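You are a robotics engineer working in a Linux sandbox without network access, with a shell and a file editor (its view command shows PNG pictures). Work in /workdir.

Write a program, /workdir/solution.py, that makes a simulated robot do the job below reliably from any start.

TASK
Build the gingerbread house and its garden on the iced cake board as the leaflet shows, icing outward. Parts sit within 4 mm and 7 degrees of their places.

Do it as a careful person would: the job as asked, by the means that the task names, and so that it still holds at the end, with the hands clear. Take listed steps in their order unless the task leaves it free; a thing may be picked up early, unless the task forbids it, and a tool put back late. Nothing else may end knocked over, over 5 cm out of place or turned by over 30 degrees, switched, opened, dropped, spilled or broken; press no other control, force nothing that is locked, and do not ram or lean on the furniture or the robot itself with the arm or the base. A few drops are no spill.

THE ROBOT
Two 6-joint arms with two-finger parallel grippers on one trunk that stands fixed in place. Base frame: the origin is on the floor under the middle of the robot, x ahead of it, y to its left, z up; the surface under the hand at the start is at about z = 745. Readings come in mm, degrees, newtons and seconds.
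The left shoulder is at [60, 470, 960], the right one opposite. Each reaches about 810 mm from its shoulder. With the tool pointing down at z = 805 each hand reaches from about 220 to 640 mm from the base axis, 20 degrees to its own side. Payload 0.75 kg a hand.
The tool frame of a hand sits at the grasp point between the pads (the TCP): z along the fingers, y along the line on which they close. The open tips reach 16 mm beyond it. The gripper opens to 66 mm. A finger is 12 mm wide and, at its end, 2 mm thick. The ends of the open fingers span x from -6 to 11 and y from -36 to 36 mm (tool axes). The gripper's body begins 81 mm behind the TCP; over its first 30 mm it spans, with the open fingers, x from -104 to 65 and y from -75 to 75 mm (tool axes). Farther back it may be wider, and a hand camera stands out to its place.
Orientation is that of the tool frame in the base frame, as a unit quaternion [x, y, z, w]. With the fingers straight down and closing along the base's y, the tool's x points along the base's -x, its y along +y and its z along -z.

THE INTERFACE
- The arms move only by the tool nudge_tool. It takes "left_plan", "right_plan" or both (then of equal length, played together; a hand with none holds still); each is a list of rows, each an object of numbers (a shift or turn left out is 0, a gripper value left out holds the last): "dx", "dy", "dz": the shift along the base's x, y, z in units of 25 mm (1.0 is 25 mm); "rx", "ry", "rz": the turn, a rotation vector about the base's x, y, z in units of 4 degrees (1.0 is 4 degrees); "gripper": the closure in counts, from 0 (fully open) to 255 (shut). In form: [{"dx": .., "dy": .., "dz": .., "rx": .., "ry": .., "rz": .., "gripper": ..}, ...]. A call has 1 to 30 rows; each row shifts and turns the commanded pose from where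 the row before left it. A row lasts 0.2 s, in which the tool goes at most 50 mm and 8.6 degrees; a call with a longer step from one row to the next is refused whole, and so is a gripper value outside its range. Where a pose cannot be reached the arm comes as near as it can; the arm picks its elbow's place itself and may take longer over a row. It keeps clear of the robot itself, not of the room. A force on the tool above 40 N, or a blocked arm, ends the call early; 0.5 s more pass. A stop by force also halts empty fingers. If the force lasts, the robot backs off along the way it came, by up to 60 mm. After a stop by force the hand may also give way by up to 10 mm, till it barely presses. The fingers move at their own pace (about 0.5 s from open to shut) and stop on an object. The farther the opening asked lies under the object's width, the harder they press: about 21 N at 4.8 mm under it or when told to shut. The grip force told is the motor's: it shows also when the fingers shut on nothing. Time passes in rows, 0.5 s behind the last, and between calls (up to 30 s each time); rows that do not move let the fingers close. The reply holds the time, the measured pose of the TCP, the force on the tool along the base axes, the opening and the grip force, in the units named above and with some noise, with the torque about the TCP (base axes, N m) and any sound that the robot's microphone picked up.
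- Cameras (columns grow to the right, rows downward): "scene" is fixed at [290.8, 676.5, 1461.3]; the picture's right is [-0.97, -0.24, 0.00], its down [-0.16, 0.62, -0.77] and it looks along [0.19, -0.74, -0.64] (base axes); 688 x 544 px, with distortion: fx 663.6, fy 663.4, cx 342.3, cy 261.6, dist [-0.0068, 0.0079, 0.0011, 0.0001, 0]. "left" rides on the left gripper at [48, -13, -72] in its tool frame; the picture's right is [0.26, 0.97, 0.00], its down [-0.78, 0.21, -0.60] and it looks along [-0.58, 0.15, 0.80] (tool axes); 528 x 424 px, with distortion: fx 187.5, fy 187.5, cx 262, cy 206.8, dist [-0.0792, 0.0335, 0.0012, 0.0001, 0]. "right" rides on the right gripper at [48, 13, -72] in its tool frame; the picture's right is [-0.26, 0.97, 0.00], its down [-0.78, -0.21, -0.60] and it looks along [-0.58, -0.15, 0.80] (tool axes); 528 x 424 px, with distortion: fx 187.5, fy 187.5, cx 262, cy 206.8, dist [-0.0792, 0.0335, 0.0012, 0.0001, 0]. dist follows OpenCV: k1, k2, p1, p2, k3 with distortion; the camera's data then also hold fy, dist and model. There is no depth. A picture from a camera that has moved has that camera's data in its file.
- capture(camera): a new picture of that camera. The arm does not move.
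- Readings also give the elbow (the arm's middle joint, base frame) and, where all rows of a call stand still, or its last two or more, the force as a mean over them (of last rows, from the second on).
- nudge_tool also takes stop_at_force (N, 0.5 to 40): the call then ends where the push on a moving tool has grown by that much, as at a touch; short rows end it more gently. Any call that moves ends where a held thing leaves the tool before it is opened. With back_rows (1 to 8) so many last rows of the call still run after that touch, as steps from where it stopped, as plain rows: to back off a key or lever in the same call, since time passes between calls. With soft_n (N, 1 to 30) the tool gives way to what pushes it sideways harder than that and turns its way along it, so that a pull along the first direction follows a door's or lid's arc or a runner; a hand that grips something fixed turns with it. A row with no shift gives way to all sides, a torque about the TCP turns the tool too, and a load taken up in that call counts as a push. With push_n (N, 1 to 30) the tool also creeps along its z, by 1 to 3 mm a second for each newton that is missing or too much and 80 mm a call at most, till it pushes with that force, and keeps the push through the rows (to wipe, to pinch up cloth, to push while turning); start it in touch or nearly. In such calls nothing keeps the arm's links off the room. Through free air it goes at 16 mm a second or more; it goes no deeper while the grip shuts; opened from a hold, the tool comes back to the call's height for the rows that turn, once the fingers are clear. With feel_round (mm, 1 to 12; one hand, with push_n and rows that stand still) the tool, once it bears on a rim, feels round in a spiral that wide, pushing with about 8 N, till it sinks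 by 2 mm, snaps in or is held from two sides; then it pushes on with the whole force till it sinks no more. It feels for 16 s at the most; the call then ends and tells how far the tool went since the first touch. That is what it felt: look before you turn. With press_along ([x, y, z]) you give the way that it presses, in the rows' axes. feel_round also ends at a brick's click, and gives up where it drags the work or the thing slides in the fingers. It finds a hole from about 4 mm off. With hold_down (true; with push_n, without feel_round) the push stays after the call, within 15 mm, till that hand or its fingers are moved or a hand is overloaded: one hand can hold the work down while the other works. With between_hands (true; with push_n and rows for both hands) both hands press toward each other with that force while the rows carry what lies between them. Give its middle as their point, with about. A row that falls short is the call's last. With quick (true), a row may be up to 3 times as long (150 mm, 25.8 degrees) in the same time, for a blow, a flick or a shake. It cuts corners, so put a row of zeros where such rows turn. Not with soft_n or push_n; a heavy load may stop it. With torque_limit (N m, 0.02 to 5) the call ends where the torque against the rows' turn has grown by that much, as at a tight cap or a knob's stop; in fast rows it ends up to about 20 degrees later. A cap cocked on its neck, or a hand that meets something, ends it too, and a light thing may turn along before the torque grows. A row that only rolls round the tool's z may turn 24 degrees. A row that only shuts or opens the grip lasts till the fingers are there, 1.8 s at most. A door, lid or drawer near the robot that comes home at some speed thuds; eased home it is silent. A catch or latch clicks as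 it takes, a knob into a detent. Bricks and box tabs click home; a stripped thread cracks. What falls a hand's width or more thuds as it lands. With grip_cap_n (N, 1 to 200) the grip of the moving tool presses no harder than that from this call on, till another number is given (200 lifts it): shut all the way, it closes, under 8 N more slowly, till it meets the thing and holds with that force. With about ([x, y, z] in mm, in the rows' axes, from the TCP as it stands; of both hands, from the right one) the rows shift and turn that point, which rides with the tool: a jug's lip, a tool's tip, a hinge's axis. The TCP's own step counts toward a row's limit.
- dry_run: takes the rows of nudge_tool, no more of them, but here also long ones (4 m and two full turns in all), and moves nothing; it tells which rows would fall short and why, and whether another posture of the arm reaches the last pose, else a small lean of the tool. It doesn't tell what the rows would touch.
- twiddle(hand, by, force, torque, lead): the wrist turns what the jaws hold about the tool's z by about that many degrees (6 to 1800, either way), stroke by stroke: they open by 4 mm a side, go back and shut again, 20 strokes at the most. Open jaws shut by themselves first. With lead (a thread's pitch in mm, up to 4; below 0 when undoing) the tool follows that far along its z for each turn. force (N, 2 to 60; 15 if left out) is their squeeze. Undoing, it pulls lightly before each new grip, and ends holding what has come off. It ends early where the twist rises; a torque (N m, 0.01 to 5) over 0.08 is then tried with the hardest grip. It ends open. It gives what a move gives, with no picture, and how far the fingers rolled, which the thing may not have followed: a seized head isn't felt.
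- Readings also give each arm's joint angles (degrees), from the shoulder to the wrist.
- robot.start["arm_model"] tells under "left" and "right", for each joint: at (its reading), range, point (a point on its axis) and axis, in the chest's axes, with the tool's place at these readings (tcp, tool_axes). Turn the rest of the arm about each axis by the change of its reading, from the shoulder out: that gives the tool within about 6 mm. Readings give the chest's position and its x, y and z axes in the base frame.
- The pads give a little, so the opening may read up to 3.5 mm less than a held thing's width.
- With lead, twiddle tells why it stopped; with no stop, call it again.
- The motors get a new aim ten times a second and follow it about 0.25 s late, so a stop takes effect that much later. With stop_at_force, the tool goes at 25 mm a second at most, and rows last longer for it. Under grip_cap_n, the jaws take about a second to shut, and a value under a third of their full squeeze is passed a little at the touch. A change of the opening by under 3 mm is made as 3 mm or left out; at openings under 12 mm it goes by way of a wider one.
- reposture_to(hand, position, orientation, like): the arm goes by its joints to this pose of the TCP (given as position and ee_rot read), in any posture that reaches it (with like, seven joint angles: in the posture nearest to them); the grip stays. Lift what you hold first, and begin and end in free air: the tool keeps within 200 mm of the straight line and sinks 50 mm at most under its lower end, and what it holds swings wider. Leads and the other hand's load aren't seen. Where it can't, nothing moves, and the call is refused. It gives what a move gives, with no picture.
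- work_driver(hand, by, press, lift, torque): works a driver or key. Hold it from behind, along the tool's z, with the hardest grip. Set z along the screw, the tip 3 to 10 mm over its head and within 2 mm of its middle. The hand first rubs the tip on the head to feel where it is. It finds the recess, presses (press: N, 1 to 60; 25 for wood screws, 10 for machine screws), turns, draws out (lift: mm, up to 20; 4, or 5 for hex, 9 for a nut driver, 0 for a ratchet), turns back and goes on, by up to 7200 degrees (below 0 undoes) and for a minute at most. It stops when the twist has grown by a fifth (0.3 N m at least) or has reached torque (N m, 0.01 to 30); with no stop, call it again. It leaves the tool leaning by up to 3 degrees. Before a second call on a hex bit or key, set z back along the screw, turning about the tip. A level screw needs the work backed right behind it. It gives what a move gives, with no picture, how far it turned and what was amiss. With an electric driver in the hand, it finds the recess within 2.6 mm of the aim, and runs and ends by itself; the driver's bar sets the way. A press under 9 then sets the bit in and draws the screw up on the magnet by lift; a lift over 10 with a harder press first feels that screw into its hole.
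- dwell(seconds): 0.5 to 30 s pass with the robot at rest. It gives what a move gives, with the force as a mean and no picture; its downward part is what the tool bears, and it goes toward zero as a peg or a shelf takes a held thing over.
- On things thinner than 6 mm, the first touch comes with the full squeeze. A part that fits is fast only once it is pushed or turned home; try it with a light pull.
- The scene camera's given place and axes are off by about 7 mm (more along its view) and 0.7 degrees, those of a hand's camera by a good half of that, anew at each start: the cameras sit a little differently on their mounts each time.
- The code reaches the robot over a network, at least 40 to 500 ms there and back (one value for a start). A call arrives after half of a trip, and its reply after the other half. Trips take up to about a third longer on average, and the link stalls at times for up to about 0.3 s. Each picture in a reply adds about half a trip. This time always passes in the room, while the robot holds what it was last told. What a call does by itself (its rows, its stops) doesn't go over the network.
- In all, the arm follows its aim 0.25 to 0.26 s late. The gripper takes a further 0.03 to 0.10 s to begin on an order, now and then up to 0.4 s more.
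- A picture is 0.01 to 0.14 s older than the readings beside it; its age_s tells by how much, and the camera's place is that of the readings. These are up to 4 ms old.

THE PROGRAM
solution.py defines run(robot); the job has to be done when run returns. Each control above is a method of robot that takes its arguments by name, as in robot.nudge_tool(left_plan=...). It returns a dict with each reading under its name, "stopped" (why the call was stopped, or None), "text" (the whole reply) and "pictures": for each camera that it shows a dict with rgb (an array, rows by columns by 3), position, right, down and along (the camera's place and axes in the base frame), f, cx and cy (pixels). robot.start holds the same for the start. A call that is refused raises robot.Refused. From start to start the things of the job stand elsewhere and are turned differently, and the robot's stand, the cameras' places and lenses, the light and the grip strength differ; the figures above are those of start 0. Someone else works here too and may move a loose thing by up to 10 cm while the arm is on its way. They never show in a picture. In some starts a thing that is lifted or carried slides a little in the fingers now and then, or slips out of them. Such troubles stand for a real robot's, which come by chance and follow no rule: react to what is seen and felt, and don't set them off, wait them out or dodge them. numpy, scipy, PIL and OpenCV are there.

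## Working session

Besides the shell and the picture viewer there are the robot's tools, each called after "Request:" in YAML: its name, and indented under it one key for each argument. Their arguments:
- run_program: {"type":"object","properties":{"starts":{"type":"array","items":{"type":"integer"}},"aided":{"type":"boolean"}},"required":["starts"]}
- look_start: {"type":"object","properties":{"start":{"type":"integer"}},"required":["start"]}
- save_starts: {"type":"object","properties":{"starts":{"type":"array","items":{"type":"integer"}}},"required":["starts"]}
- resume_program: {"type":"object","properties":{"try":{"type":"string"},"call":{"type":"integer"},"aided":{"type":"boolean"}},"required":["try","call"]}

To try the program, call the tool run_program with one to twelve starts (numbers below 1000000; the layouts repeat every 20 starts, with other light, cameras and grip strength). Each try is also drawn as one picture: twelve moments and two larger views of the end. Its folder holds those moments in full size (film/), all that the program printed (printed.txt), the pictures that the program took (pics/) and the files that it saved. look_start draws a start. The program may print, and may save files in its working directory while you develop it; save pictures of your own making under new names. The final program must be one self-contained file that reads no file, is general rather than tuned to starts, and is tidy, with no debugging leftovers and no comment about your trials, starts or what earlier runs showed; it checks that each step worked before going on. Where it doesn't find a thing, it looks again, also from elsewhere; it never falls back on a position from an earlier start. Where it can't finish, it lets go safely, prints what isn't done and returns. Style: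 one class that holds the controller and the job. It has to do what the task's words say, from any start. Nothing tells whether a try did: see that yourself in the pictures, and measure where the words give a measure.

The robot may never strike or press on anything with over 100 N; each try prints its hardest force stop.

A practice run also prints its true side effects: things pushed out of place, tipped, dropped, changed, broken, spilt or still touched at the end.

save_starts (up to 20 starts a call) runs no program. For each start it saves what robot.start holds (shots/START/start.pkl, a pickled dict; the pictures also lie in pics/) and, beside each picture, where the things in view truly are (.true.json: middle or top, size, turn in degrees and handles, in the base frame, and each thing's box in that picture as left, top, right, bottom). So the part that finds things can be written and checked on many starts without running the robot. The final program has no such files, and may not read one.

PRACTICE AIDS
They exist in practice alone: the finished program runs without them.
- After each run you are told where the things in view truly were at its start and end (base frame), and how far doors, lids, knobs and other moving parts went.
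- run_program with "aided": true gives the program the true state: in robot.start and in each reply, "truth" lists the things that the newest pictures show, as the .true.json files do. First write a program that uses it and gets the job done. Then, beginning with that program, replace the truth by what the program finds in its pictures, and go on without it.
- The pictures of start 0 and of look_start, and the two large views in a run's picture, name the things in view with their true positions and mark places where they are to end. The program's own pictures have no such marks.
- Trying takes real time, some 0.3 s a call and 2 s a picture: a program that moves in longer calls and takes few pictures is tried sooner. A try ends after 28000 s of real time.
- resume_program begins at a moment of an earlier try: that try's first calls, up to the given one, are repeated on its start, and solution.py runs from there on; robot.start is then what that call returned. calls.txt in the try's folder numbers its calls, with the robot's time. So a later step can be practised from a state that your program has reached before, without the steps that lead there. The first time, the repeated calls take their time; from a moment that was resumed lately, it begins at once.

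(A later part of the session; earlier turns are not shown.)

```bash
cd /workdir && cat src/bc_robot.py src/c_vision.py src/cc_belief.py src/d_fit.py src/e_find.py
```

```text
# ---------------------------------------------------------------- the robot's own shapes
# A finger's frame is the tool's, shifted out along y to the finger's tip.

def finger_shape(side):
    flip = np.array([1, side, 1])

    def inner(x, z):
        return x, (15 - z) * 0.0986, z

    def edge(points, out):
        return line(np.array(points) * flip, np.array(out) * flip, "finger")

    wedge = [inner(-0.4, 15.5), inner(9, 15.5), (-0.4, 2.3, 15.5), (9.1, 2.3, 15.5), inner(-22.2, -45), inner(21, -45),
             (-22.2, 27.8, -45), (21.3, 27.8, -45)]
    base = [inner(-22.2, -45), inner(21, -40), inner(-26, -56), inner(29, -52), inner(-20, -82), inner(21, -82),
            (-22.2, 27.8, -45), (21, 26, -40), (29, 32, -52), (-26, 32, -56), (-20, 36, -82), (21, 36, -82)]
    return shape(hulls=[hull(np.array(wedge) * flip, 4), hull(np.array(base) * flip)],
                 lines=[edge([inner(-0.4, 15.5), inner(-22.2, -45)], (-1, -0.3, 0.3)),
                        edge([inner(8, 15.1), inner(-0.4, 15.1)], (0, -1, 1)),
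                        edge([(9.1, 2.3, 15), (17.2, 19.3, -25)], (1, 1, 0.3)),
                        edge([inner(8.1, -28), inner(10.6, -41)], (-1, -0.2, 0)),
                        edge([inner(10, -43), inner(17, -50.4)], (-1, 0, -1)),
                        edge([inner(15, -56.7), inner(6, -56.7)], (0, 0, 1))])


def palm_shape(side):
    """The gripper's body with both camera housings and the wrist; side is that of the camera along y."""
    return shape(hulls=[block(-24, 24, -75, 75, -108, -81), block(-108, -58, -22, 22, -137, -95), block(-60, 24, -24, 24, -150, -100),
                        block(24, 66, side * 13 - 18, side * 13 + 18, -100, -68)],
                 rods=[rod((0, 0, -150), (0, 0, -200), 32, "finger")])


FINGERS = {side: finger_shape(side) for side in (-1, 1)}
PALMS = {"left": palm_shape(-1), "right": palm_shape(1)}
FOREARM = shape(rods=[rod((0, 0, 0), (0, 0, FORE), 33, "finger")])
UPPER_ARM = shape(rods=[rod((0, 0, 0), (0, 0, UPPER), 55, "finger")])


def solid(form, T, colour="finger", body=None, margin=0.0):
    """A shape at a pose; margin is the gap that it is to keep when it moves."""
    return Record(form=form, T=T, colour=colour, body=body, margin=margin)


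def hand_solids(hand, T, gap):
    return [solid(FINGERS[side], T @ pose(Y * side * gap / 2), margin=1) for side in (-1, 1)] + [solid(PALMS[hand], T, margin=5)]


def arm_solids(hand, q):
    _, points, _ = chain(hand, q)
    return [solid(form, pose(points[k], rot(Z * q[0]) @ rot(Y * lean)), margin=10)
            for form, k, lean in ((FOREARM, 2, q[1] + q[2]), (UPPER_ARM, 1, q[1] + ELBOW_BEND))]


# ---------------------------------------------------------------- cameras

def camera_pose(picture):
    u, _, vt = np.linalg.svd(np.array([picture["right"], picture["down"], picture["along"]], float).T)
    return pose(picture["position"], u @ vt)


def make_view(picture):
    K = np.array([[picture["f"], 0, picture["cx"]], [0, picture.get("fy", picture["f"]), picture["cy"]], [0, 0, 1.0]])
    rgb = np.asarray(picture["rgb"], np.float32)
    return Record(rgb=rgb, tones=tone(cv2.GaussianBlur(rgb, (0, 0), 0.7)), maps={}, K=K, T=camera_pose(picture),
                  dist=np.array(picture.get("dist", np.zeros(5)), float))


def to_pixels(view, c):
    """Pixels of points given in the camera's axes; those out of the lens's field land far outside."""
    depth = np.maximum(c[:, 2], 1e-6)
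    x, y = c[:, 0] / depth, c[:, 1] / depth
    r = np.minimum(x * x + y * y, 9.0)
    k1, k2, p1, p2, k3 = view.dist
    gain = 1 + r * (k1 + r * (k2 + r * k3))
    u = x * gain + 2 * p1 * x * y + p2 * (r + 2 * x * x)
    v = y * gain + p1 * (r + 2 * y * y) + 2 * p2 * x * y
    return np.clip(np.stack([u * view.K[0, 0] + view.K[0, 2], v * view.K[1, 1] + view.K[1, 2]], 1), -2e4, 2e4)


def project(view, points):
    return to_pixels(view, apply(inv(view.T), np.reshape(points, (-1, 3))))


def rays(view, pixels):
    pixels = np.asarray(pixels, float).reshape(-1, 1, 2)
    n = cv2.undistortPointsIter(pixels, view.K, view.dist, None, None, (1, 12, 0)).reshape(-1, 2)
    return unit(np.c_[n, np.ones(len(n))]) @ view.T[:3, :3].T


def on_level(view, pixels, z):
    d = rays(view, pixels)
    return view.T[:3, 3] + d * ((z - view.T[2, 3]) / np.minimum(d[:, 2], -1e-3))[:, None]


def inside(view, pixels, margin=2):
    h, w = view.rgb.shape[:2]
    u, v = pixels[..., 0], pixels[..., 1]
    return (u >= margin) & (v >= margin) & (u <= w - 1 - margin) & (v <= h - 1 - margin)


def lookup(image, pixels):
    """Values of an image at an array of pixels, interpolated."""
    maps = pixels.reshape(-1, 2).astype(np.float32)
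    padded = np.zeros((-(-max(len(maps), 1) // 512) * 512, 2), np.float32)
    padded[:len(maps)] = maps
    values = cv2.remap(image, padded.reshape(-1, 512, 2), None, cv2.INTER_LINEAR, borderMode=cv2.BORDER_REPLICATE)
    return values.reshape((-1,) + image.shape[2:])[:len(maps)].reshape(pixels.shape[:-1] + image.shape[2:])



# ---------------------------------------------------------------- the belief
# All poses are frames in one Kalman filter. A frame hangs on a parent; a tool's frame hangs on its arm, whose joints
# truly stand off their readings by a fixed amount and by a sag that grows with gravity's lever.

def new_belief():
    return Record(frames=[], arms=[], P=np.zeros((0, 0)))


def new_unknowns(belief, sigma):
    belief.P = block_diag(belief.P, np.diag(np.square(sigma)))
    return slice(len(belief.P) - len(sigma), len(belief.P))


def six(shift, turn):
    """Deviations for a frame from those of its place (mm) and its turn (degrees)."""
    return np.r_[np.ones(3) * shift, np.ones(3) * turn * DEG]


TOOL_NOISE = six(0.7, 0.15)


def new_frame(belief, T, sigma, parent=None, arm=None, **more):
    belief.frames.append(Record(T=T, parent=parent, arm=arm, at=new_unknowns(belief, sigma), **more))
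    return belief.frames[-1]


def new_arm(belief, hand, q, mount):
    arm = Record(hand=hand, q=q, errors=np.zeros(12), at=new_unknowns(belief, DEG * np.r_[1.5, 1, 1, 3, 3, 3, 0, .7, .7, 1, 1, 0]))
    arm.tool = new_frame(belief, np.eye(4), TOOL_NOISE, arm=arm)
    arm.camera = new_frame(belief, mount, six(4, 0.4), arm.tool)
    belief.arms.append(arm)
    return arm


def levers(hand, q):
    """Gravity's lever about each joint, in half metres."""
    T, points, axes = chain(hand, q)
    return np.sum(axes * np.cross(T[:3, 3] - T[:3, 2] * 110 - points, -Z), 1) / 500


def true_angles(arm, q):
    return q + arm.errors[:6] + arm.errors[6:] * levers(arm.hand, q)


def world(f):
    if f.arm:
        return forward(f.arm.hand, true_angles(f.arm, f.arm.q)) @ f.T
    return f.T if f.parent is None else world(f.parent) @ f.T


def adjoint(T):
    """Turns a small nudge of a frame at pose T into the same motion in the axes that T is given in."""
    A = np.zeros((6, 6))
    A[:3, :3] = A[3:, 3:] = T[:3, :3]
    A[:3, 3:] = np.cross(T[:3, 3], T[:3, :3].T).T
    return A


def sensitivity(belief, f):
    """How a frame moves in the base axes with each unknown."""
    if f is None:
        return np.zeros((6, len(belief.P)))
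    J = sensitivity(belief, f.parent)
    J[:, f.at] = adjoint(world(f))
    if f.arm:
        _, points, axes = chain(f.arm.hand, true_angles(f.arm, f.arm.q))
        twists = np.c_[np.cross(points, axes), axes].T
        J[:, f.arm.at] = np.c_[twists, twists * levers(f.arm.hand, f.arm.q)]
    return J


def relative_sensitivity(belief, f, other):
    """How a frame is nudged against another one with each unknown."""
    return adjoint(inv(world(f))) @ (sensitivity(belief, f) - sensitivity(belief, other))


def doubt(belief, f, other, points=((0, 0, 0),)):
    """The largest deviation (mm) of points of a frame against another frame."""
    J = relative_sensitivity(belief, f, other)
    S = J @ belief.P @ J.T
    moves = [adjoint(pose(-np.array(p, float)))[:3] for p in points]
    return max(np.sqrt(np.linalg.eigvalsh(A @ S @ A.T)[-1]) for A in moves)


def shift_belief(belief, step):
    for f in belief.frames:
        if step[f.at].any():
            f.T = nudged(f.T, step[f.at])
    for arm in belief.arms:
        arm.errors = arm.errors + step[arm.at]


def snapshot(belief):
    return [f.T for f in belief.frames], [arm.errors for arm in belief.arms], belief.P.copy()


def restore(belief, kept):
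    for f, T in zip(belief.frames, kept[0]):
        f.T = T
    for arm, errors in zip(belief.arms, kept[1]):
        arm.errors = errors
    belief.P = kept[2].copy()


def loosen(belief, f, sigma, keep=1.0):
    """Adds doubt to a frame, and keeps only that share of what tied it to the rest."""
    belief.P[f.at] *= keep
    belief.P[:, f.at] *= keep
    belief.P[f.at, f.at] += np.diag(np.square(sigma))


def set_frame(belief, f, T, sigma, parent=None):
    f.T, f.parent = T, parent
    loosen(belief, f, sigma, 0)


def hang(belief, f, parent):
    """Gives a frame a new parent without moving it."""
    A = np.eye(len(belief.P))
    A[f.at] = relative_sensitivity(belief, f, parent)
    belief.P = A @ belief.P @ A.T
    f.T, f.parent = (world(f) if parent is None else inv(world(parent)) @ world(f)), parent


def set_angles(belief, arm, q):
    """New readings; what was learnt of the tool's local error fades as the arm moves on."""
    keep = np.exp(-np.linalg.norm(q - arm.q) / (40 * DEG))
    arm.q, arm.tool.T = q, between(np.eye(4), arm.tool.T, keep)
    loosen(belief, arm.tool, TOOL_NOISE * np.sqrt(1 - keep ** 2), keep)


def angles_for(arm, T):
    """The readings at which the tool truly has pose T."""
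    q = inverse(arm.hand, T @ inv(arm.tool.T)) - arm.errors[:6]
    return q - arm.errors[6:] * levers(arm.hand, q)


# ---------------------------------------------------------------- fitting shapes to pictures
# A body is a frame with a shape. The scene lists all that may hide it: records of a shape, its pose and its colour.

def tone(rgb):
    """Redness, blueness and brightness, as logarithms."""
    log = np.log(rgb + 10)
    return np.stack([log[..., 0] - log[..., 1], log[..., 2] - log[..., 1], log.mean(-1)], -1)


def unlike(tones, colour):
    """How many deviations the tones lie from a colour."""
    if colour == "stripes":
        return np.minimum(unlike(tones, "red"), unlike(tones, "white"))
    knots, bright = COLOURS[colour].T, tones[..., 2]
    red, red_spread, blue, blue_spread = (np.interp(bright, knots[0], values).astype(np.float32) for values in knots[1:])
    beyond = np.maximum(np.maximum(knots[0, 0] - bright, bright - knots[0, -1]) + 0.1, 0)
    return np.sqrt(((tones[..., 0] - red) / red_spread) ** 2 + ((tones[..., 1] - blue) / blue_spread) ** 2 + (beyond / 0.14) ** 2)


def likeness(view, colour, blur=0):
    """A map of how well each pixel has the colour, from 0 to 1."""
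    if (colour, blur) not in view.maps:
        view.maps[colour, blur] = (cv2.GaussianBlur(likeness(view, colour), (0, 0), blur) if blur
                                   else np.clip((3.8 - unlike(view.tones, colour)) / 1.6, 0, 1).astype(np.float32))
    return view.maps[colour, blur]


def first_hit(view, scene, d):
    """Depth and index of the thing that each ray from the camera meets first."""
    depths = np.full((len(scene) + 1, len(d)), 1e9)
    for row, thing in zip(depths, scene):
        row[:] = cast(thing.form, apply(inv(thing.T), view.T[:3, 3]), d @ thing.T[:3, :3])
    return depths.min(0), depths.argmin(0)


def visible_edges(view, body, scene, spacing=3.5):
    """Points on the body's outline that the view should show against another colour."""
    T = world(body)
    eye = apply(inv(T), view.T[:3, 3])
    rows, colours = outline(body.form, eye)
    length = np.linalg.norm(rows[:, 1] - rows[:, 0], axis=1)
    points, which, share = dotted(rows[:, 0], rows[:, 1], 0.8)
    along = unit(rows[:, 1] - rows[:, 0])[which]
    uv = project(view, apply(T, points))
    tangent = project(view, apply(T, points + along * 0.1)) - uv
    scale = np.linalg.norm(tangent, axis=1) * 10
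    run = np.cumsum(np.where(inside(view, uv, 4), scale * (length / np.bincount(which))[which], 0))
    corner = np.minimum(share, 1 - share) * length[which] * scale
    keep = np.flatnonzero((np.diff(run // spacing, prepend=0) > 0) & ((corner > 1.2) | (length[which] < 6)))
    points, uv, which, along = points[keep], uv[keep], which[keep], along[keep]
    out = np.cross(along, points - eye)
    out = unit(out * np.sign(np.sum(out * rows[which, 2], 1))[:, None])
    normal = unit(tangent[keep])[:, ::-1] * [1, -1]
    normal *= np.sign(np.sum(normal * (project(view, apply(T, points + out * 0.1)) - uv), 1))[:, None]
    colours, reach = colours[which], np.linalg.norm(points - eye, axis=1)
    keep = cast(body.form, eye, unit(points + out * 0.15 - eye)) > reach - 2.5
    others = [thing for thing in scene if thing.body is not body]
    if others and keep.any():
        depth, hit = first_hit(view, others, rays(view, np.concatenate([uv + 3 * normal, uv - 2.5 * normal])))
        behind = np.array([thing.colour for thing in others] + [""])[hit[:len(uv)]]
        keep &= (depth[:len(uv)] > reach - 3) & (depth[len(uv):] > reach - 3)
        keep &= (behind != colours) | (depth[:len(uv)] < reach + 1) & (colours != body.colour)
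    return Record(body=body, points=points[keep], uv=uv[keep], normal=normal[keep], colours=colours[keep])


def measure_edges(view, edges, reach):
    """Looks along each outline point's normal for the step out of its colour."""
    steps = np.arange(-2 * reach - 4, 2 * reach + 5) / 2
    path = edges.uv[:, None] + steps[:, None] * edges.normal[:, None]
    aside = edges.normal[:, None, ::-1] * [0.8, -0.8]
    profile = (lookup(view.rgb, path + aside) + lookup(view.rgb, path - aside)) / 2
    tones = tone(profile)
    slope = np.linalg.norm(profile[:, 2:] - profile[:, :-2], axis=2)
    off = np.zeros(tones.shape[:2], np.float32)
    for colour in np.unique(edges.colours):
        off[edges.colours == colour] = unlike(tones[edges.colours == colour], colour)
    inner, outer = off[:, 1:-7], off[:, 7:-1]
    contrast = np.linalg.norm((tones[:, 7:-1] - tones[:, 1:-7]) * np.float32([2, 2, 1]), axis=2)
    before, peak, after = slope[:, 2:-4], slope[:, 3:-3], slope[:, 4:-2]
    parted = np.clip((outer - inner + 0.3) / 1.2, 0.4 * np.isin(edges.colours, ("white", "stripes"))[:, None], 1)
    merit = (np.clip((4.6 - inner) / 1.5, 0, 1) * parted * np.clip((contrast - 0.07) / 0.2, 0, 1)
             * (peak >= before) * (peak > after) * inside(view, path[:, 4:-4]))
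    strength = np.sqrt(peak / np.maximum((peak * (merit > 0)).max(1, keepdims=True), 1e-6))
    best = np.argmax(merit * strength * np.exp(-np.square(steps[4:-4] / reach)), 1)
    rows = np.arange(len(best))
    b, p, a = before[rows, best], peak[rows, best], after[rows, best]
    shift = steps[4:-4][best] + 0.25 * (a - b) / np.maximum(2 * p - a - b, 1e-6)
    edges.merit, edges.dark = merit[rows, best], tones[:, len(steps) // 2 + np.array([-3, 3]), 2].max(1) < 3.55
    edges.found = edges.uv + np.where(edges.merit > 0, shift, 0)[:, None] * edges.normal
    return edges


def misses(view, edges):
    """How far each found edge lies from the outline (pixels), and how the outline moves as the body is nudged."""
    p = edges.points
    uv = np.split(project(view, apply(world(edges.body), np.concatenate([p, p + X * 0.05, p + Y * 0.05, p + Z * 0.05]))), 4)
    gradient = np.stack([np.sum((moved - uv[0]) * edges.normal, 1) * 20 for moved in uv[1:]], 1)
    return np.sum((edges.found - uv[0]) * edges.normal, 1), np.c_[gradient, np.cross(p, gradient)]


def edge_equations(view, edges, tolerance):
    """Robust normal equations for the body's nudge; all its edges may be seen a little too far out or in."""
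    miss, J = misses(view, edges)
    J = lifted(J, 1)
    weight = edges.merit / (1 + (miss / tolerance) ** 2) ** 2 / (1.2 * tolerance) ** 2
    H, g = J.T @ (J * weight[:, None]), J.T @ (miss * weight)
    share = H[:6, 6] / (H[6, 6] + 1 / 0.2 ** 2)
    return H[:6, :6] - np.outer(share, H[6, :6]), g[:6] - share * g[6]


def fit(belief, view, bodies, scene, reaches=(8, 4, 2.5), blurs=()):
    """Corrects the belief so that the bodies' outlines lie on the view's edges; gives the edges of each body."""
    view.T = world(view.frame)
    total = search(belief, view, bodies, scene(), blurs) if blurs else np.zeros(len(belief.P))
    groups = []
    for reach in reaches:
        things = scene()
        groups = [visible_edges(view, body, things, 3.5 if reach < 5 else 5) for body in bodies]
        groups = [measure_edges(view, edges, reach) for edges in groups if len(edges.uv) > 2]
        if not groups:
            return []
        J = np.concatenate([relative_sensitivity(belief, edges.body, view.frame) for edges in groups])
        PJ = belief.P @ J.T
        S = J @ PJ + np.diag(np.tile(six(0.12, 0.08) ** 2, len(groups)))
        for share in (0.8, 0.5, 0.35, 0.3):
            H, g = zip(*[edge_equations(view, edges, max(reach * share, 0.8)) for edges in groups])
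            H = block_diag(*H)
            gain = np.linalg.solve((H @ S + np.eye(len(S))).T, PJ.T).T
            step = gain @ (np.concatenate(g) + H @ J @ total) - total
            shift_belief(belief, step)
            total += step
            view.T = world(view.frame)
    belief.P = belief.P - gain @ H @ PJ.T
    belief.P = (belief.P + belief.P.T) / 2
    for edges in groups:
        edges.good = (edges.merit > 0.2) & (np.abs(misses(view, edges)[0]) < 1.3)
    return groups


def support(groups, body=None):
    """How many outline points were found where the fit has them, and how many were looked for outside deep shadow."""
    good = np.concatenate([edges.good[edges.good | ~edges.dark] for edges in groups if body is None or edges.body is body] + [[]])
    return int(good.sum()), len(good)


def agreement(view, edges, steps, blur):
    """For each trial nudge of a body: how well its outline then parts its colours from the rest."""
    p = edges.points @ Rotation.from_rotvec(steps[:, 3:]).as_matrix().transpose(0, 2, 1) + steps[:, None, :3]
    uv = project(view, apply(world(edges.body), p.reshape(-1, 3))).reshape(len(steps), -1, 2)
    total = np.zeros(len(steps))
    for colour in np.unique(edges.colours):
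        pick = edges.colours == colour
        image, step = likeness(view, colour, blur), edges.normal[pick] * (blur + 0.7)
        total += np.sum((lookup(image, uv[:, pick] - step) - lookup(image, uv[:, pick] + step)) * inside(view, uv[:, pick]), 1)
    return total


def search(belief, view, bodies, scene, blurs, count=400):
    """Shifts the belief, within its doubt, to where the bodies' colours fit best, by ever narrower random trials."""
    groups = [edges for edges in (visible_edges(view, body, scene, 9) for body in bodies) if len(edges.uv)]
    if not groups:
        return np.zeros(len(belief.P))
    J = np.concatenate([relative_sensitivity(belief, edges.body, view.frame) for edges in groups])
    scale = np.tile([1, 1, 1, 60, 60, 60], len(groups))[:, None]
    values, vectors = np.linalg.eigh(J * scale @ belief.P @ (J * scale).T)
    wide = values >= min(0.5, values[-1])
    modes = belief.P @ (J * scale).T @ (vectors[:, wide] / np.sqrt(values[wide]))
    rng, n = np.random.default_rng(0), wide.sum()
    best, spread = np.zeros((1, n)), np.eye(n)
    for blur in blurs:
        trials = np.r_[best, best[rng.integers(len(best), size=count)] + rng.standard_normal((count, n)) @ np.linalg.cholesky(spread).T]
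        steps = np.split(trials @ (J @ modes).T, len(groups), 1)
        score = sum(agreement(view, edges, step, blur) for edges, step in zip(groups, steps)) - 0.1 * np.sum(trials ** 2, 1)
        best = trials[np.argsort(-score)[:12]]
        spread = 0.2 * spread + 0.25 * np.atleast_2d(np.cov(best.T))
    shift_belief(belief, modes @ best[0])
    view.T = world(view.frame)
    return modes @ best[0]


# ---------------------------------------------------------------- finding things anywhere on the table
# A probe holds, for each colour of a thing, points that have it and points beside them that do not.

AREA = np.array([(235, -615), (790, 450)])
NEAR_BEADS = shape(rods=[rod(r.a, r.b, r.radius + 4, r.colour) for r in BEADS.rods])


def make_probe(solids, rng, count=45):
    pieces = [(s, family, piece) for s in solids for family in ("slabs", "rods", "hulls") for piece in getattr(s.form, family)]
    probe = {}
    for colour in sorted({piece.colour for _, _, piece in pieces}):
        own = [(s.T, shape(**{family: [piece]})) for s, family, piece in pieces if piece.colour == colour]
        pairs = []
        for T, form in own:
            a, b = rng.choice(apply(T, form.balls[:, :3]), (2, max(len(form.balls), 300 // len(own))))
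            broad = np.linalg.eigh(np.cov(a.T) + np.diag([40, 40, 0]))[1][:, 1:]
            within = a + (b - a) * rng.uniform(0, 1, (len(a), 1))
            pairs.append(np.stack([within, a + rng.normal(0, 16, (len(a), 2)) @ broad.T], 1))
        within, beside = rng.choice(np.concatenate(pairs), 1200).transpose(1, 0, 2)
        gap = np.min([distance(form, apply(inv(T), beside)) for T, form in own], 0)
        probe[colour] = within[:count], rng.choice(beside[(gap > 5) & (gap < 22)], count)
    return probe


def explained(view, scene, step=4):
    """A coarse map of the colours of known things in a view."""
    h, w = view.rgb.shape[:2]
    pixels = np.stack(np.meshgrid(np.arange(step // 2, w, step), np.arange(step // 2, h, step)), -1)
    hit = first_hit(view, scene, rays(view, pixels))[1].reshape(pixels.shape[:2])
    return np.array(["print" if s.form is LEAFLET else s.colour for s in scene] + [""])[hit]


def open_map(view, known, colour):
    """Where a view may show a thing of that colour: not on known things, unless they can bear it."""
    taken = ~np.isin(known, ("", "wood", "icing")) | (known == colour)
    return 1 - cv2.resize(cv2.dilate(taken.astype(np.float32), np.ones((3, 3))), view.rgb.shape[1::-1])


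def spot(view, probe, known, level, rng, area=AREA, count=16000):
    """The places (x, y, yaw) in an area at which a probe fits a view best, each with its score from 0 to 1."""
    def scores(places, blur):
        c, s, total = np.cos(places[:, 2:]), np.sin(places[:, 2:]), 0
        for colour, (within, beside) in probe.items():
            x, y, z = np.r_[within, beside][::1 + (len(places) > 5000)].T
            points = np.stack([places[:, :1] + c * x - s * y, places[:, 1:2] + s * x + c * y, level(places)[:, None] + z], -1)
            uv = project(view, points).reshape(len(places), -1, 2)
            values = lookup(cv2.GaussianBlur(images[colour], (0, 0), blur), uv)
            has, lacks = np.array_split(np.where(inside(view, uv), values, 0), 2, 1)
            total = total + has.mean(1) - lacks.mean(1)
        return total / len(probe)

    images = {colour: likeness(view, "red" if colour == "stripes" else colour) * open_map(view, known, colour) for colour in probe}
    radius = max(np.linalg.norm(within[:, :2], axis=1).max() for within, _ in probe.values())
    places = rng.uniform(np.r_[area[0], -np.pi], np.r_[area[1], np.pi], (count, 3))
    for blur, spread, kept in ((6, 12, 120), (4, 8, 60), (3, 5, 30), (2, 3, 20), (1.2, 2, 12), (1, 0, 8)):
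        score = scores(places, min(blur, radius / 6))
        order, best = np.argsort(-score)[:3000], []
        while len(order) and len(best) < kept:
            best.append(order[0])
            gap = places[order] - places[order[0]]
            order = order[np.hypot(gap[:, 0], gap[:, 1]) + np.abs(wrap(gap[:, 2])) * radius * (radius > 20) > 28]
        found = list(zip(places[best], score[best]))
        trials = places[best] + rng.normal(0, spread, (2400 // kept, len(best), 3)) * [1, 1, 1.3 / radius]
        places = np.r_[places[best], trials.reshape(-1, 3)]
        places = places[np.all((places[:, :2] >= area[0]) & (places[:, :2] <= area[1]), 1)]
    return found


def lying_poses(form):
    """The poses in which a thing rests on a level top."""
    if form is LOLLIPOP:
        return [pose(Z * 11, rot(X * 100.1 * DEG))]
    if form is STICK:
        return [shifted(UPRIGHT, Z * 6)]
    if any(form is kind.form for kind in KINDS.values()) and form.slabs:
        return [pose(Z * 3.5, rot(X * side * 90 * DEG)) @ pose(-form.middle) for side in (-1, 1)]
    return [pose(-Z * form.box[0, 2].round())]
```

```bash
cd /workdir && cat src/g_robot.py
```

```text
# ---------------------------------------------------------------- the controller and the job

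class Setback(Exception):
    """A step did not work out; the job goes on from what is then seen and held."""


def read_angles(hand, reply):
    """An arm's joint angles, refined by the finer readings of its tool's and its elbow's places."""
    q = np.delete(reply[hand + "_joint angles"], 2) * JOINT_SIGN[hand] * DEG
    T, points, axes = chain(hand, q)
    fine = 0.04 * DEG
    J = np.r_[np.cross(axes, T[:3, 3] - points).T / 0.05, np.cross(axes, points[2] - points).T * [1, 1, 0, 0, 0, 0] / 0.1,
              axes.T / fine, np.eye(6) / fine]
    turn = rotvec(Rotation.from_quat(reply[hand + "_ee_rot"]).as_matrix() @ T[:3, :3].T)
    miss = np.r_[(reply[hand + "_position"] - T[:3, 3]) / 0.05, (reply[hand + "_elbow"] - points[2]) / 0.1, turn / fine, np.zeros(6)]
    return q + np.linalg.lstsq(J, miss, rcond=None)[0]


AIM_NOISE = six(0.5, 0.17)
BAND_DOUBT = DEG * np.array([0.03, 0.1, 0.12, 0.1, 0.12, 0.08, 0.02, 0.07, 0.06, 0.05, 0.06, 0.05])


def friction_band(arm, q):
    """By how much the joints stand beyond their aims: in the middle, and how far friction keeps them off it."""
    load = levers(arm.hand, q)
    middle = np.array([0, -0.24, 0.3, 0, 0, 0]) + load * [0, 1.67, 0, 2.3, 3, 0]
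    half = np.array([0.17, 0.36, 0.38, 0.25, 0.25, 0.22]) + np.abs(load) * [0, 0.85, 0, 0, 0, 0]
    return middle * DEG + arm.band[:6], np.maximum(half * DEG + arm.band[6:], 0.03 * DEG)


def tool_jacobian(hand, q):
    """How the tool is nudged by each joint."""
    T, points, axes = chain(hand, q)
    return adjoint(inv(T)) @ np.c_[np.cross(points, axes), axes].T


def joint_scatter(arm):
    """The covariance of the motors' aims."""
    A = np.linalg.inv(tool_jacobian(arm.hand, arm.q)) * AIM_NOISE
    return A @ A.T + np.eye(6) * (0.03 * DEG) ** 2


def learn_band(arm, miss, sense):
    """Corrects the friction band by what the joints that slid in that sense missed; what was learnt elsewhere fades."""
    keep, arm.band_at = np.exp(-np.linalg.norm(arm.q - arm.band_at) / (30 * DEG)), arm.q
    arm.band, P = arm.band * keep, arm.band_P * keep ** 2 + np.diag(BAND_DOUBT ** 2) * (1.01 - keep ** 2)
    slid = sense != 0
    H = np.c_[np.eye(6), -np.diag(sense)][slid]
    gain = P @ H.T @ np.linalg.inv(H @ P @ H.T + joint_scatter(arm)[slid][:, slid])
    arm.band, arm.band_P = arm.band + gain @ np.clip(miss[slid], -0.6 * DEG, 0.6 * DEG), P - gain @ H @ P


def gauge(tool, points, way=Z):
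    """Turns a nudge of the tool into the errors that count: those of points that ride with it, less so along way."""
    across = (np.eye(3) - 0.65 * np.outer(way, way)) @ tool[:3, :3] / np.sqrt(len(points))
    return np.vstack([across @ adjoint(pose(-p))[:3] for p in points] + [np.eye(6)[3:] * 22])


def fine_step(arm, T, W):
    """The joint steps toward pose T, of only those joints that do more good than their scatter does harm."""
    A, error, scatter = W @ tool_jacobian(arm.hand, arm.q), W @ offset(world(arm.tool), T), joint_scatter(arm)
    steps = []
    for used in list(itertools.product((0, 1), repeat=6))[1:]:
        B = A * used
        step = np.linalg.solve(B.T @ B + np.eye(6) * 25, B.T @ error)
        steps.append((np.sum(np.square(error - B @ step)) + np.trace(B @ scatter @ B.T), step))
    return min(steps, key=lambda pair: pair[0])[1]


class Builder:
    def __init__(self, robot):
        self.robot, self.rng, self.belief = robot, np.random.default_rng(0), new_belief()
        self.arms, self.bodies, self.orders, self.front, self.reply = {}, [], {}, None, robot.start
        self.overseer = new_frame(self.belief, camera_pose(robot.start["pictures"]["scene"]), six([6, 6, 12], 0.6))
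        for hand in HANDS:
            view, q = make_view(robot.start["pictures"][hand]), read_angles(hand, robot.start)
            mount = inv(forward(hand, q)) @ view.T
            arm = self.arms[hand] = new_arm(self.belief, hand, q, mount)
            vars(arm).update(given_mount=mount, lens=view, gap=robot.start[hand + "_finger_gap"], held=None, grasp=None, exit=None,
                             aim=None, band=np.zeros(12), band_P=np.diag(BAND_DOUBT ** 2), band_at=q, grip_cap=200)
            view.frame = arm.camera
            fingers = [new_frame(self.belief, pose(Y * side * arm.gap / 2), six(0, 0), arm.tool, form=FINGERS[side], colour="finger")
                       for side in (-1, 1)]
            fit(self.belief, view, fingers, list, blurs=(9, 6, 4, 2.5, 1.5))
        self.board = self.add_body("board", BOARD, "icing")
        self.add_body("leaflet", LEAFLET, "white")
        for name, (form, contents) in HOLDERS.items():
            base = self.add_body(name, form, "wood")
            for part, T in contents:
                self.add_body(part, KINDS[part].form, KINDS[part].colour, base, T)
        for name, places in STEPS:
            for _ in places[len(self.parts(name)):]:
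                self.add_body(name, KINDS[name].form, KINDS[name].colour)

    def add_body(self, name, form, colour, parent=None, T=np.eye(4)):
        sigma = six([2, 0.6, 0.3], [1.5, 0.2, 0.4]) if form.slabs else six([3, 0.5, 4], [0.3, 3, 0])
        self.bodies.append(new_frame(self.belief, T, sigma, parent, name=name, form=form, colour=colour, kind=KINDS.get(name),
                                     known=False, last=None, refuted=[], seated=False, place=None, stopovers=0))
        return self.bodies[-1]

    def parts(self, name):
        return [body for body in self.bodies if body.name == name]

    # ---- moving

    def other(self, arm):
        return self.arms[HANDS[arm.hand == "left"]]

    def command(self, arm, control, **arguments):
        """Calls a control that moves the arm, and notes the readings."""
        try:
            self.reply = control(**arguments)
        except self.robot.Refused as refusal:
            arm.aim = None
            raise Setback(f"the {arm.hand} arm refused: {refusal}")
        for hand, each in self.arms.items():
            set_angles(self.belief, each, read_angles(hand, self.reply))
            each.gap = self.reply[hand + "_finger_gap"]
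        if self.reply["stopped"]:
            arm.aim = None
            raise Setback(f"the {arm.hand} arm was stopped: {self.reply['stopped']}")

    def take_aim(self, arm, aim):
        """Gives the motors a new aim near the present posture."""
        arm.aim, T = aim, forward(arm.hand, aim)
        self.command(arm, self.robot.reposture_to, hand=arm.hand, position=T[:3, 3].tolist(),
                     orientation=Rotation.from_matrix(T[:3, :3]).as_quat().tolist(), like=list(self.reply[arm.hand + "_joint angles"]))

    def rest(self, arm):
        """Aims the motors so that the arm neither creeps nor presses."""
        aim = arm.q - friction_band(arm, arm.q)[0]
        if arm.aim is None or np.abs(aim - arm.aim).max() > 0.45 * DEG:
            self.take_aim(arm, aim)

    def send(self, arm, aims, gap=None, **more):
        """Plays joint aims as rows, one or more for each."""
        rows, T = [], forward(arm.hand, arm.aim)
        for aim in aims:
            goal = forward(arm.hand, aim)
            step = np.r_[(goal[:3, 3] - T[:3, 3]) / 25, rotvec(goal[:3, :3] @ T[:3, :3].T) / (4 * DEG)]
            count = int(max(np.linalg.norm(step[:3]), np.linalg.norm(step[3:])) / 1.95) + 1
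            rows += [dict(zip(("dx", "dy", "dz", "rx", "ry", "rz"), (step / count).tolist())) for _ in range(count)]
            T = goal
        if gap is not None:
            rows[0]["gripper"] = int(np.clip(round((65.9 - gap) / 0.2555), 0, 255)) if gap > 0 else 255
        arm.aim = aims[-1]
        for first in range(0, len(rows), 30):
            self.command(arm, self.robot.nudge_tool, **{arm.hand + "_plan": rows[first:first + 30]}, **more)

    def set_gap(self, arm, gap, cap=200):
        """Opens or shuts the fingers while the arm stands still."""
        self.rest(arm)
        more = {"grip_cap_n": cap} if cap != arm.grip_cap else {}
        arm.grip_cap = cap
        self.send(arm, [arm.aim] * (2 if cap == 200 else 7), gap, **more)

    def inch(self, arm, T, W=None, free=True):
        """One small step toward tool pose T, aiming ahead by what friction holds back; in free air, learns how much that is."""
        start, step = arm.q, fine_step(arm, T, gauge(T, [PINCH], np.zeros(3)) if W is None else W)
        if leeway(start + step).min() < -7 * DEG:
            raise Setback(f"the {arm.hand} arm does not reach")
        sense = np.sign(step) * (np.abs(step) > 0.025 * DEG)
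        goal, (middle, half) = start + step * np.abs(sense), friction_band(arm, start)
        self.take_aim(arm, goal - middle + half * sense)
        learn_band(arm, arm.q - goal, sense * (np.abs(step) > 0.05 * DEG) * free)

    def glide(self, arm, T, pace=10.0, W=None, free=True):
        """Moves the tool straight to pose T in steps of about pace mm, the first one shorter."""
        start = world(arm.tool)
        shift, turn = apart(start, T)
        count = int((shift + 110 * turn) / pace + 1.5)
        for k in range(1, count + 1):
            self.inch(arm, between(start, T, (k - 0.6) / (count - 0.6)), W, free)

    def settle(self, arm, T, W, within):
        """Brings the tool to pose T, correcting till the gauge shows no more than that."""
        for attempt in range(7):
            if np.linalg.norm(W @ offset(world(arm.tool), T)) < within * (1 + attempt / 12):
                break
            self.glide(arm, T, W=W)

    def travel(self, arm, goal, gap=None, make_way=True):
        """Takes the arm to joint readings by a free route; the other one makes way if it has to and may."""
        other = self.other(arm)
        if make_way and slack(carried_solids(arm, goal), crowd(carried_solids(other, other.q), -np.inf), 35) < 35:
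            self.retire(other)
        self.rest(arm)
        if gap is not None and gap > arm.gap + 1:
            self.set_gap(arm, gap)
        route = find_route(arm, goal, self.obstacles(arm), self.rng)
        if route is None and make_way:
            self.retire(other)
        for keep in (16, 7):
            route = route or find_route(arm, goal, self.obstacles(arm), self.rng, keep)
        if route is None:
            raise Setback(f"no free way for the {arm.hand} arm")
        aims = []
        for a, b in zip([arm.q] + route, route):
            shift, turn = apart(forward(arm.hand, a), forward(arm.hand, b))
            count = int(max(shift / 32, max(turn, np.abs(b - a).max()) / (6 * DEG))) + 2
            share = np.arange(count + 1) / count
            for q in a + np.outer(share - 0.6 * np.sin(2 * np.pi * share) / (2 * np.pi), b - a):
                middle, half = friction_band(arm, q)
                aims.append(q - middle + half * np.clip((b - a) / (0.2 * DEG), -1, 1))
        self.send(arm, aims + aims[-1:] * 2 + [goal - middle], gap)

    def retire(self, arm):
        """Draws an arm back to its own side."""
        home = DEG * np.array([-20 if arm.hand == "left" else 20, -24, 112, 0, 80, np.clip(arm.q[5] / DEG, -120, 120)])
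        if np.abs(arm.q - home)[:5].max() > 5 * DEG:
            self.travel(arm, home, make_way=False)

    # ---- seeing

    def solids(self, without=()):
        return [solid(body.form, world(body), body.colour, body) for body in self.bodies
                if body.known and not any(body is left_out for left_out in without)]

    def scene(self):
        loose = self.solids([arm.held for arm in self.arms.values()])
        return loose + [part for arm in self.arms.values() for part in carried_solids(arm, arm.q)]

    def obstacles(self, arm):
        other = self.other(arm)
        return crowd(self.solids([arm.held, other.held]) + carried_solids(other, other.q) + self.unknown() + BOUNDS)

    def picture(self, arm=None):
        """A view from an arm's camera, or else from the scene camera."""
        camera = arm.hand if arm else "scene"
        view = make_view(self.robot.capture(camera=camera)["pictures"][camera])
        if arm:
            set_angles(self.belief, arm, inverse(arm.hand, view.T @ inv(arm.given_mount)))
        view.frame = arm.camera if arm else self.overseer
        view.T = world(view.frame)
        return view

    def examine(self, view, bodies):
        """Fits bodies to a view; one whose outline is not found keeps its pose. Tells for each whether it was found."""
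        verdicts, bodies = {}, list(bodies)
        while bodies:
            kept = snapshot(self.belief)
            view.T = world(view.frame)
            spread = max(doubt(self.belief, body, view.frame, body.form.box) * view.K[0, 0]
                         / np.linalg.norm(apply(world(body), body.form.middle) - view.T[:3, 3]) for body in bodies)
            blurs = [blur for blur in (10, 7, 5, 3.5, 2.5, 1.5) if blur < spread] if spread > 4 else ()
            groups = fit(self.belief, view, bodies, self.scene, (8, 4, 2.5) if spread > 1.5 else (4, 2.5), blurs)
            shares = []
            for body in bodies:
                good, sought = support(groups, body)
                body.sighting = good, sought
                shares.append(good / sought if sought >= 10 else 1)
                verdicts[id(body)] = None if sought < 10 else shares[-1] >= 0.5
            if min(shares) >= 0.5:
                break
            restore(self.belief, kept)
            del bodies[int(np.argmin(shares))]
        view.T = world(view.frame)
        return list(verdicts.values())

    def look(self, arm, bodies):
        return self.examine(self.picture(arm), bodies)

    def watch(self, arm, bodies, f, other, points, keep_off=(), good=0.6):
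        """Takes an arm to where its camera tells best how frame f lies against the other; keeps it off some solids."""
        def left_at(q):
            kept, before = snapshot(self.belief), arm.q
            set_angles(self.belief, arm, q)
            left = foreseen_doubt(self.belief, arm.lens, bodies, self.scene(), f, other, points)
            arm.q = before
            restore(self.belief, kept)
            return left

        things = crowd(self.obstacles(arm).solids + list(keep_off))
        target = apply(world(f), np.mean(points, 0))
        choices = [(left_at(arm.q) / good, None)] if slack(carried_solids(arm, arm.q), things, 20) >= 20 else []
        if not choices or choices[0][0] > 1:
            for q, cost in viewpoints(arm, target, self.rng)[:150]:
                if all(p is None or stride(arm.hand, p, q) > 90 for _, p in choices) and slack(carried_solids(arm, q), things, 28) >= 28:
                    choices.append((left_at(q) / good + 0.1 * cost, q))
                    if len(choices) > 12:
                        break
        if not choices:
            raise Setback(f"no place for the {arm.hand} camera")
        q = min(choices, key=lambda choice: choice[0])[1]
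        if q is not None:
            self.travel(arm, q, make_way=False)


    def overlook(self, points, weight):
        """A view from where a hand's camera has the most of some weighted points in sight, and how well it shows each."""
        best, most = None, -np.inf
        for arm in [arm for arm in self.arms.values() if not arm.held] or self.arms.values():
            things = crowd(self.solids([arm.held]) + self.unknown() + BOUNDS)
            for target in self.rng.choice(points, 4, p=weight / weight.sum()):
                for q, cost in viewpoints(arm, target, self.rng, 170, 400, 400)[:40:4]:
                    own = carried_solids(arm, q)
                    if slack(own, things, 28) >= 28:
                        arm.lens.T = forward(arm.hand, true_angles(arm, q)) @ arm.camera.T
                        seen = clearness(arm.lens, own + self.solids([arm.held]), points)
                        merit = seen @ weight / weight.sum() - 0.02 * cost
                        if merit > most:
                            best, most = (arm, q, seen), merit
        if best is None:
            raise Setback("no place to look from")
        arm, q, seen = best
        self.travel(arm, q)
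        return self.picture(arm), seen

    def unknown(self):
        """The room that things not yet found may take up."""
        return [] if all(body.known for body in self.bodies if not body.kind) else UNKNOWN

    # ---- finding

    def family(self, body):
        return [body] + [other for other in self.bodies if other.parent is body]

    def lose(self, body):
        """Notes that a thing, with all that it bears, is no longer where it was."""
        hang(self.belief, body, None)
        body.last, body.refuted, body.seated, body.place = world(body)[:3, 3], [], False, None
        for member in self.family(body):
            member.known = False

    def level(self, places):
        """The height of what bears things at some places."""
        z = np.full(len(places), TABLE)
        for s in self.solids():
            if s.form is BOARD or s.form is CANDY_BOARD:
                p, top = apply(inv(s.T), lifted(places[:, :2], 0)), s.form.slabs[0].box[1]
                z[np.all(np.abs(p[:, :2]) < top[:2], 1)] = s.T[2, 3] + top[2]
        return z

    def try_pose(self, view, body, T):
        """Fits a missing thing to a view from pose T on; tells how well, and leaves the belief changed."""
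        upright = np.abs(T[2, :3]) > 0.9
        set_frame(self.belief, body, T, six(np.where(upright, 1.2, 40), np.where(upright, 20, 0.3)))
        groups = fit(self.belief, view, self.family(body), self.scene, (8, 5, 4, 2.5))
        good, sought = support(groups)
        if body.form is LOLLIPOP and groups:
            stem = groups[0].good[groups[0].colours == "white"]
            good = min(good, int(sought * stem.sum() / max(len(stem), 14) * 1.3))
        return good, sought

    def seek(self, view, body):
        """Looks for a missing thing in a view; gives the places of which only a closer look can tell."""
        known = explained(view, self.scene() + [solid(NEAR_BEADS, world(self.board), "pink")] * self.board.known)
        area = AREA + np.array([[1], [-1]]) * (0 if body.kind else 60) + np.array([[0, 0], [90, 0]]) * (body.form is LEAFLET)
        area = area if body.last is None else np.clip(body.last[:2] + np.array([[-260], [260]]), *area)
        found, doubtful, best, most = [], [], None, 0
        for rest in lying_poses(body.form):
            solids = [solid(member.form, rest if member is body else rest @ member.T) for member in self.family(body)]
            found += [(score, flat(*place, self.level(place[None])[0]) @ rest)
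                      for place, score in spot(view, make_probe(solids, self.rng), known, self.level, self.rng, area)]
        found.sort(key=lambda pair: -pair[0])
        for member in self.family(body):
            member.known = True
        for score, T in found[:5]:
            if score < max(0.1, found[0][0] / 2):
                break
            if body.kind and np.linalg.norm(T[:3, 3] - view.T[:3, 3]) / view.K[0, 0] > 1.5:
                doubtful += [T[:3, 3]] * all(np.linalg.norm(T[:3, 3] - p) > 25 for p in body.refuted)
                continue
            kept = snapshot(self.belief)
            good, sought = self.try_pose(view, body, T)
            if good >= max(0.62 * sought, 11 if body.kind else 60) and 2 * good - sought > most:
                best, most = snapshot(self.belief), 2 * good - sought
            elif sought >= 14 and good < 0.5 * sought:
                body.refuted.append(T[:3, 3])
            restore(self.belief, kept)
        if best:
            restore(self.belief, best)
        for member in self.family(body):
            member.known = best is not None
        view.T = world(view.frame)
        return [] if best else doubtful

    def missing(self):
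        """The things to look for; a red gumdrop is told from the lollipops only once these are known."""
        lost = [body for body in self.bodies if not body.known and (body.parent is None or body.parent.known)]
        return [body for body in lost if body.name != "red gumdrop" or not any(other.form is LOLLIPOP for other in lost)]

    def find_missing(self, looks=14):
        """Looks from the scene camera and then from ever new places, till all things are found."""
        points = lifted(np.mgrid[250:780:35, -600:440:35].reshape(2, -1).T, TABLE + 15)
        unseen, leads = np.ones(len(points)), np.zeros(len(points))
        for body in self.missing():
            if body.last is not None:
                unseen += 20 * (np.linalg.norm((points - body.last)[:, :2], axis=1) < 130)
        for look in range(looks):
            if not self.missing():
                return
            if look == 0:
                for arm in self.arms.values():
                    self.retire(arm)
                view, seen = self.picture(), np.zeros(len(points))
            else:
                view, seen = self.overlook(points, unseen + leads)
            unseen, leads = unseen * (1 - 0.85 * seen), leads * (1 - seen)
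            self.examine(view, [s.body for s in self.solids() if not self.holder(s.body)])
            for body in self.bodies:
                if any(body is other for other in self.missing()):
                    for p in self.seek(view, body):
                        leads[np.argmin(np.linalg.norm(points - p, axis=1))] = 150
```

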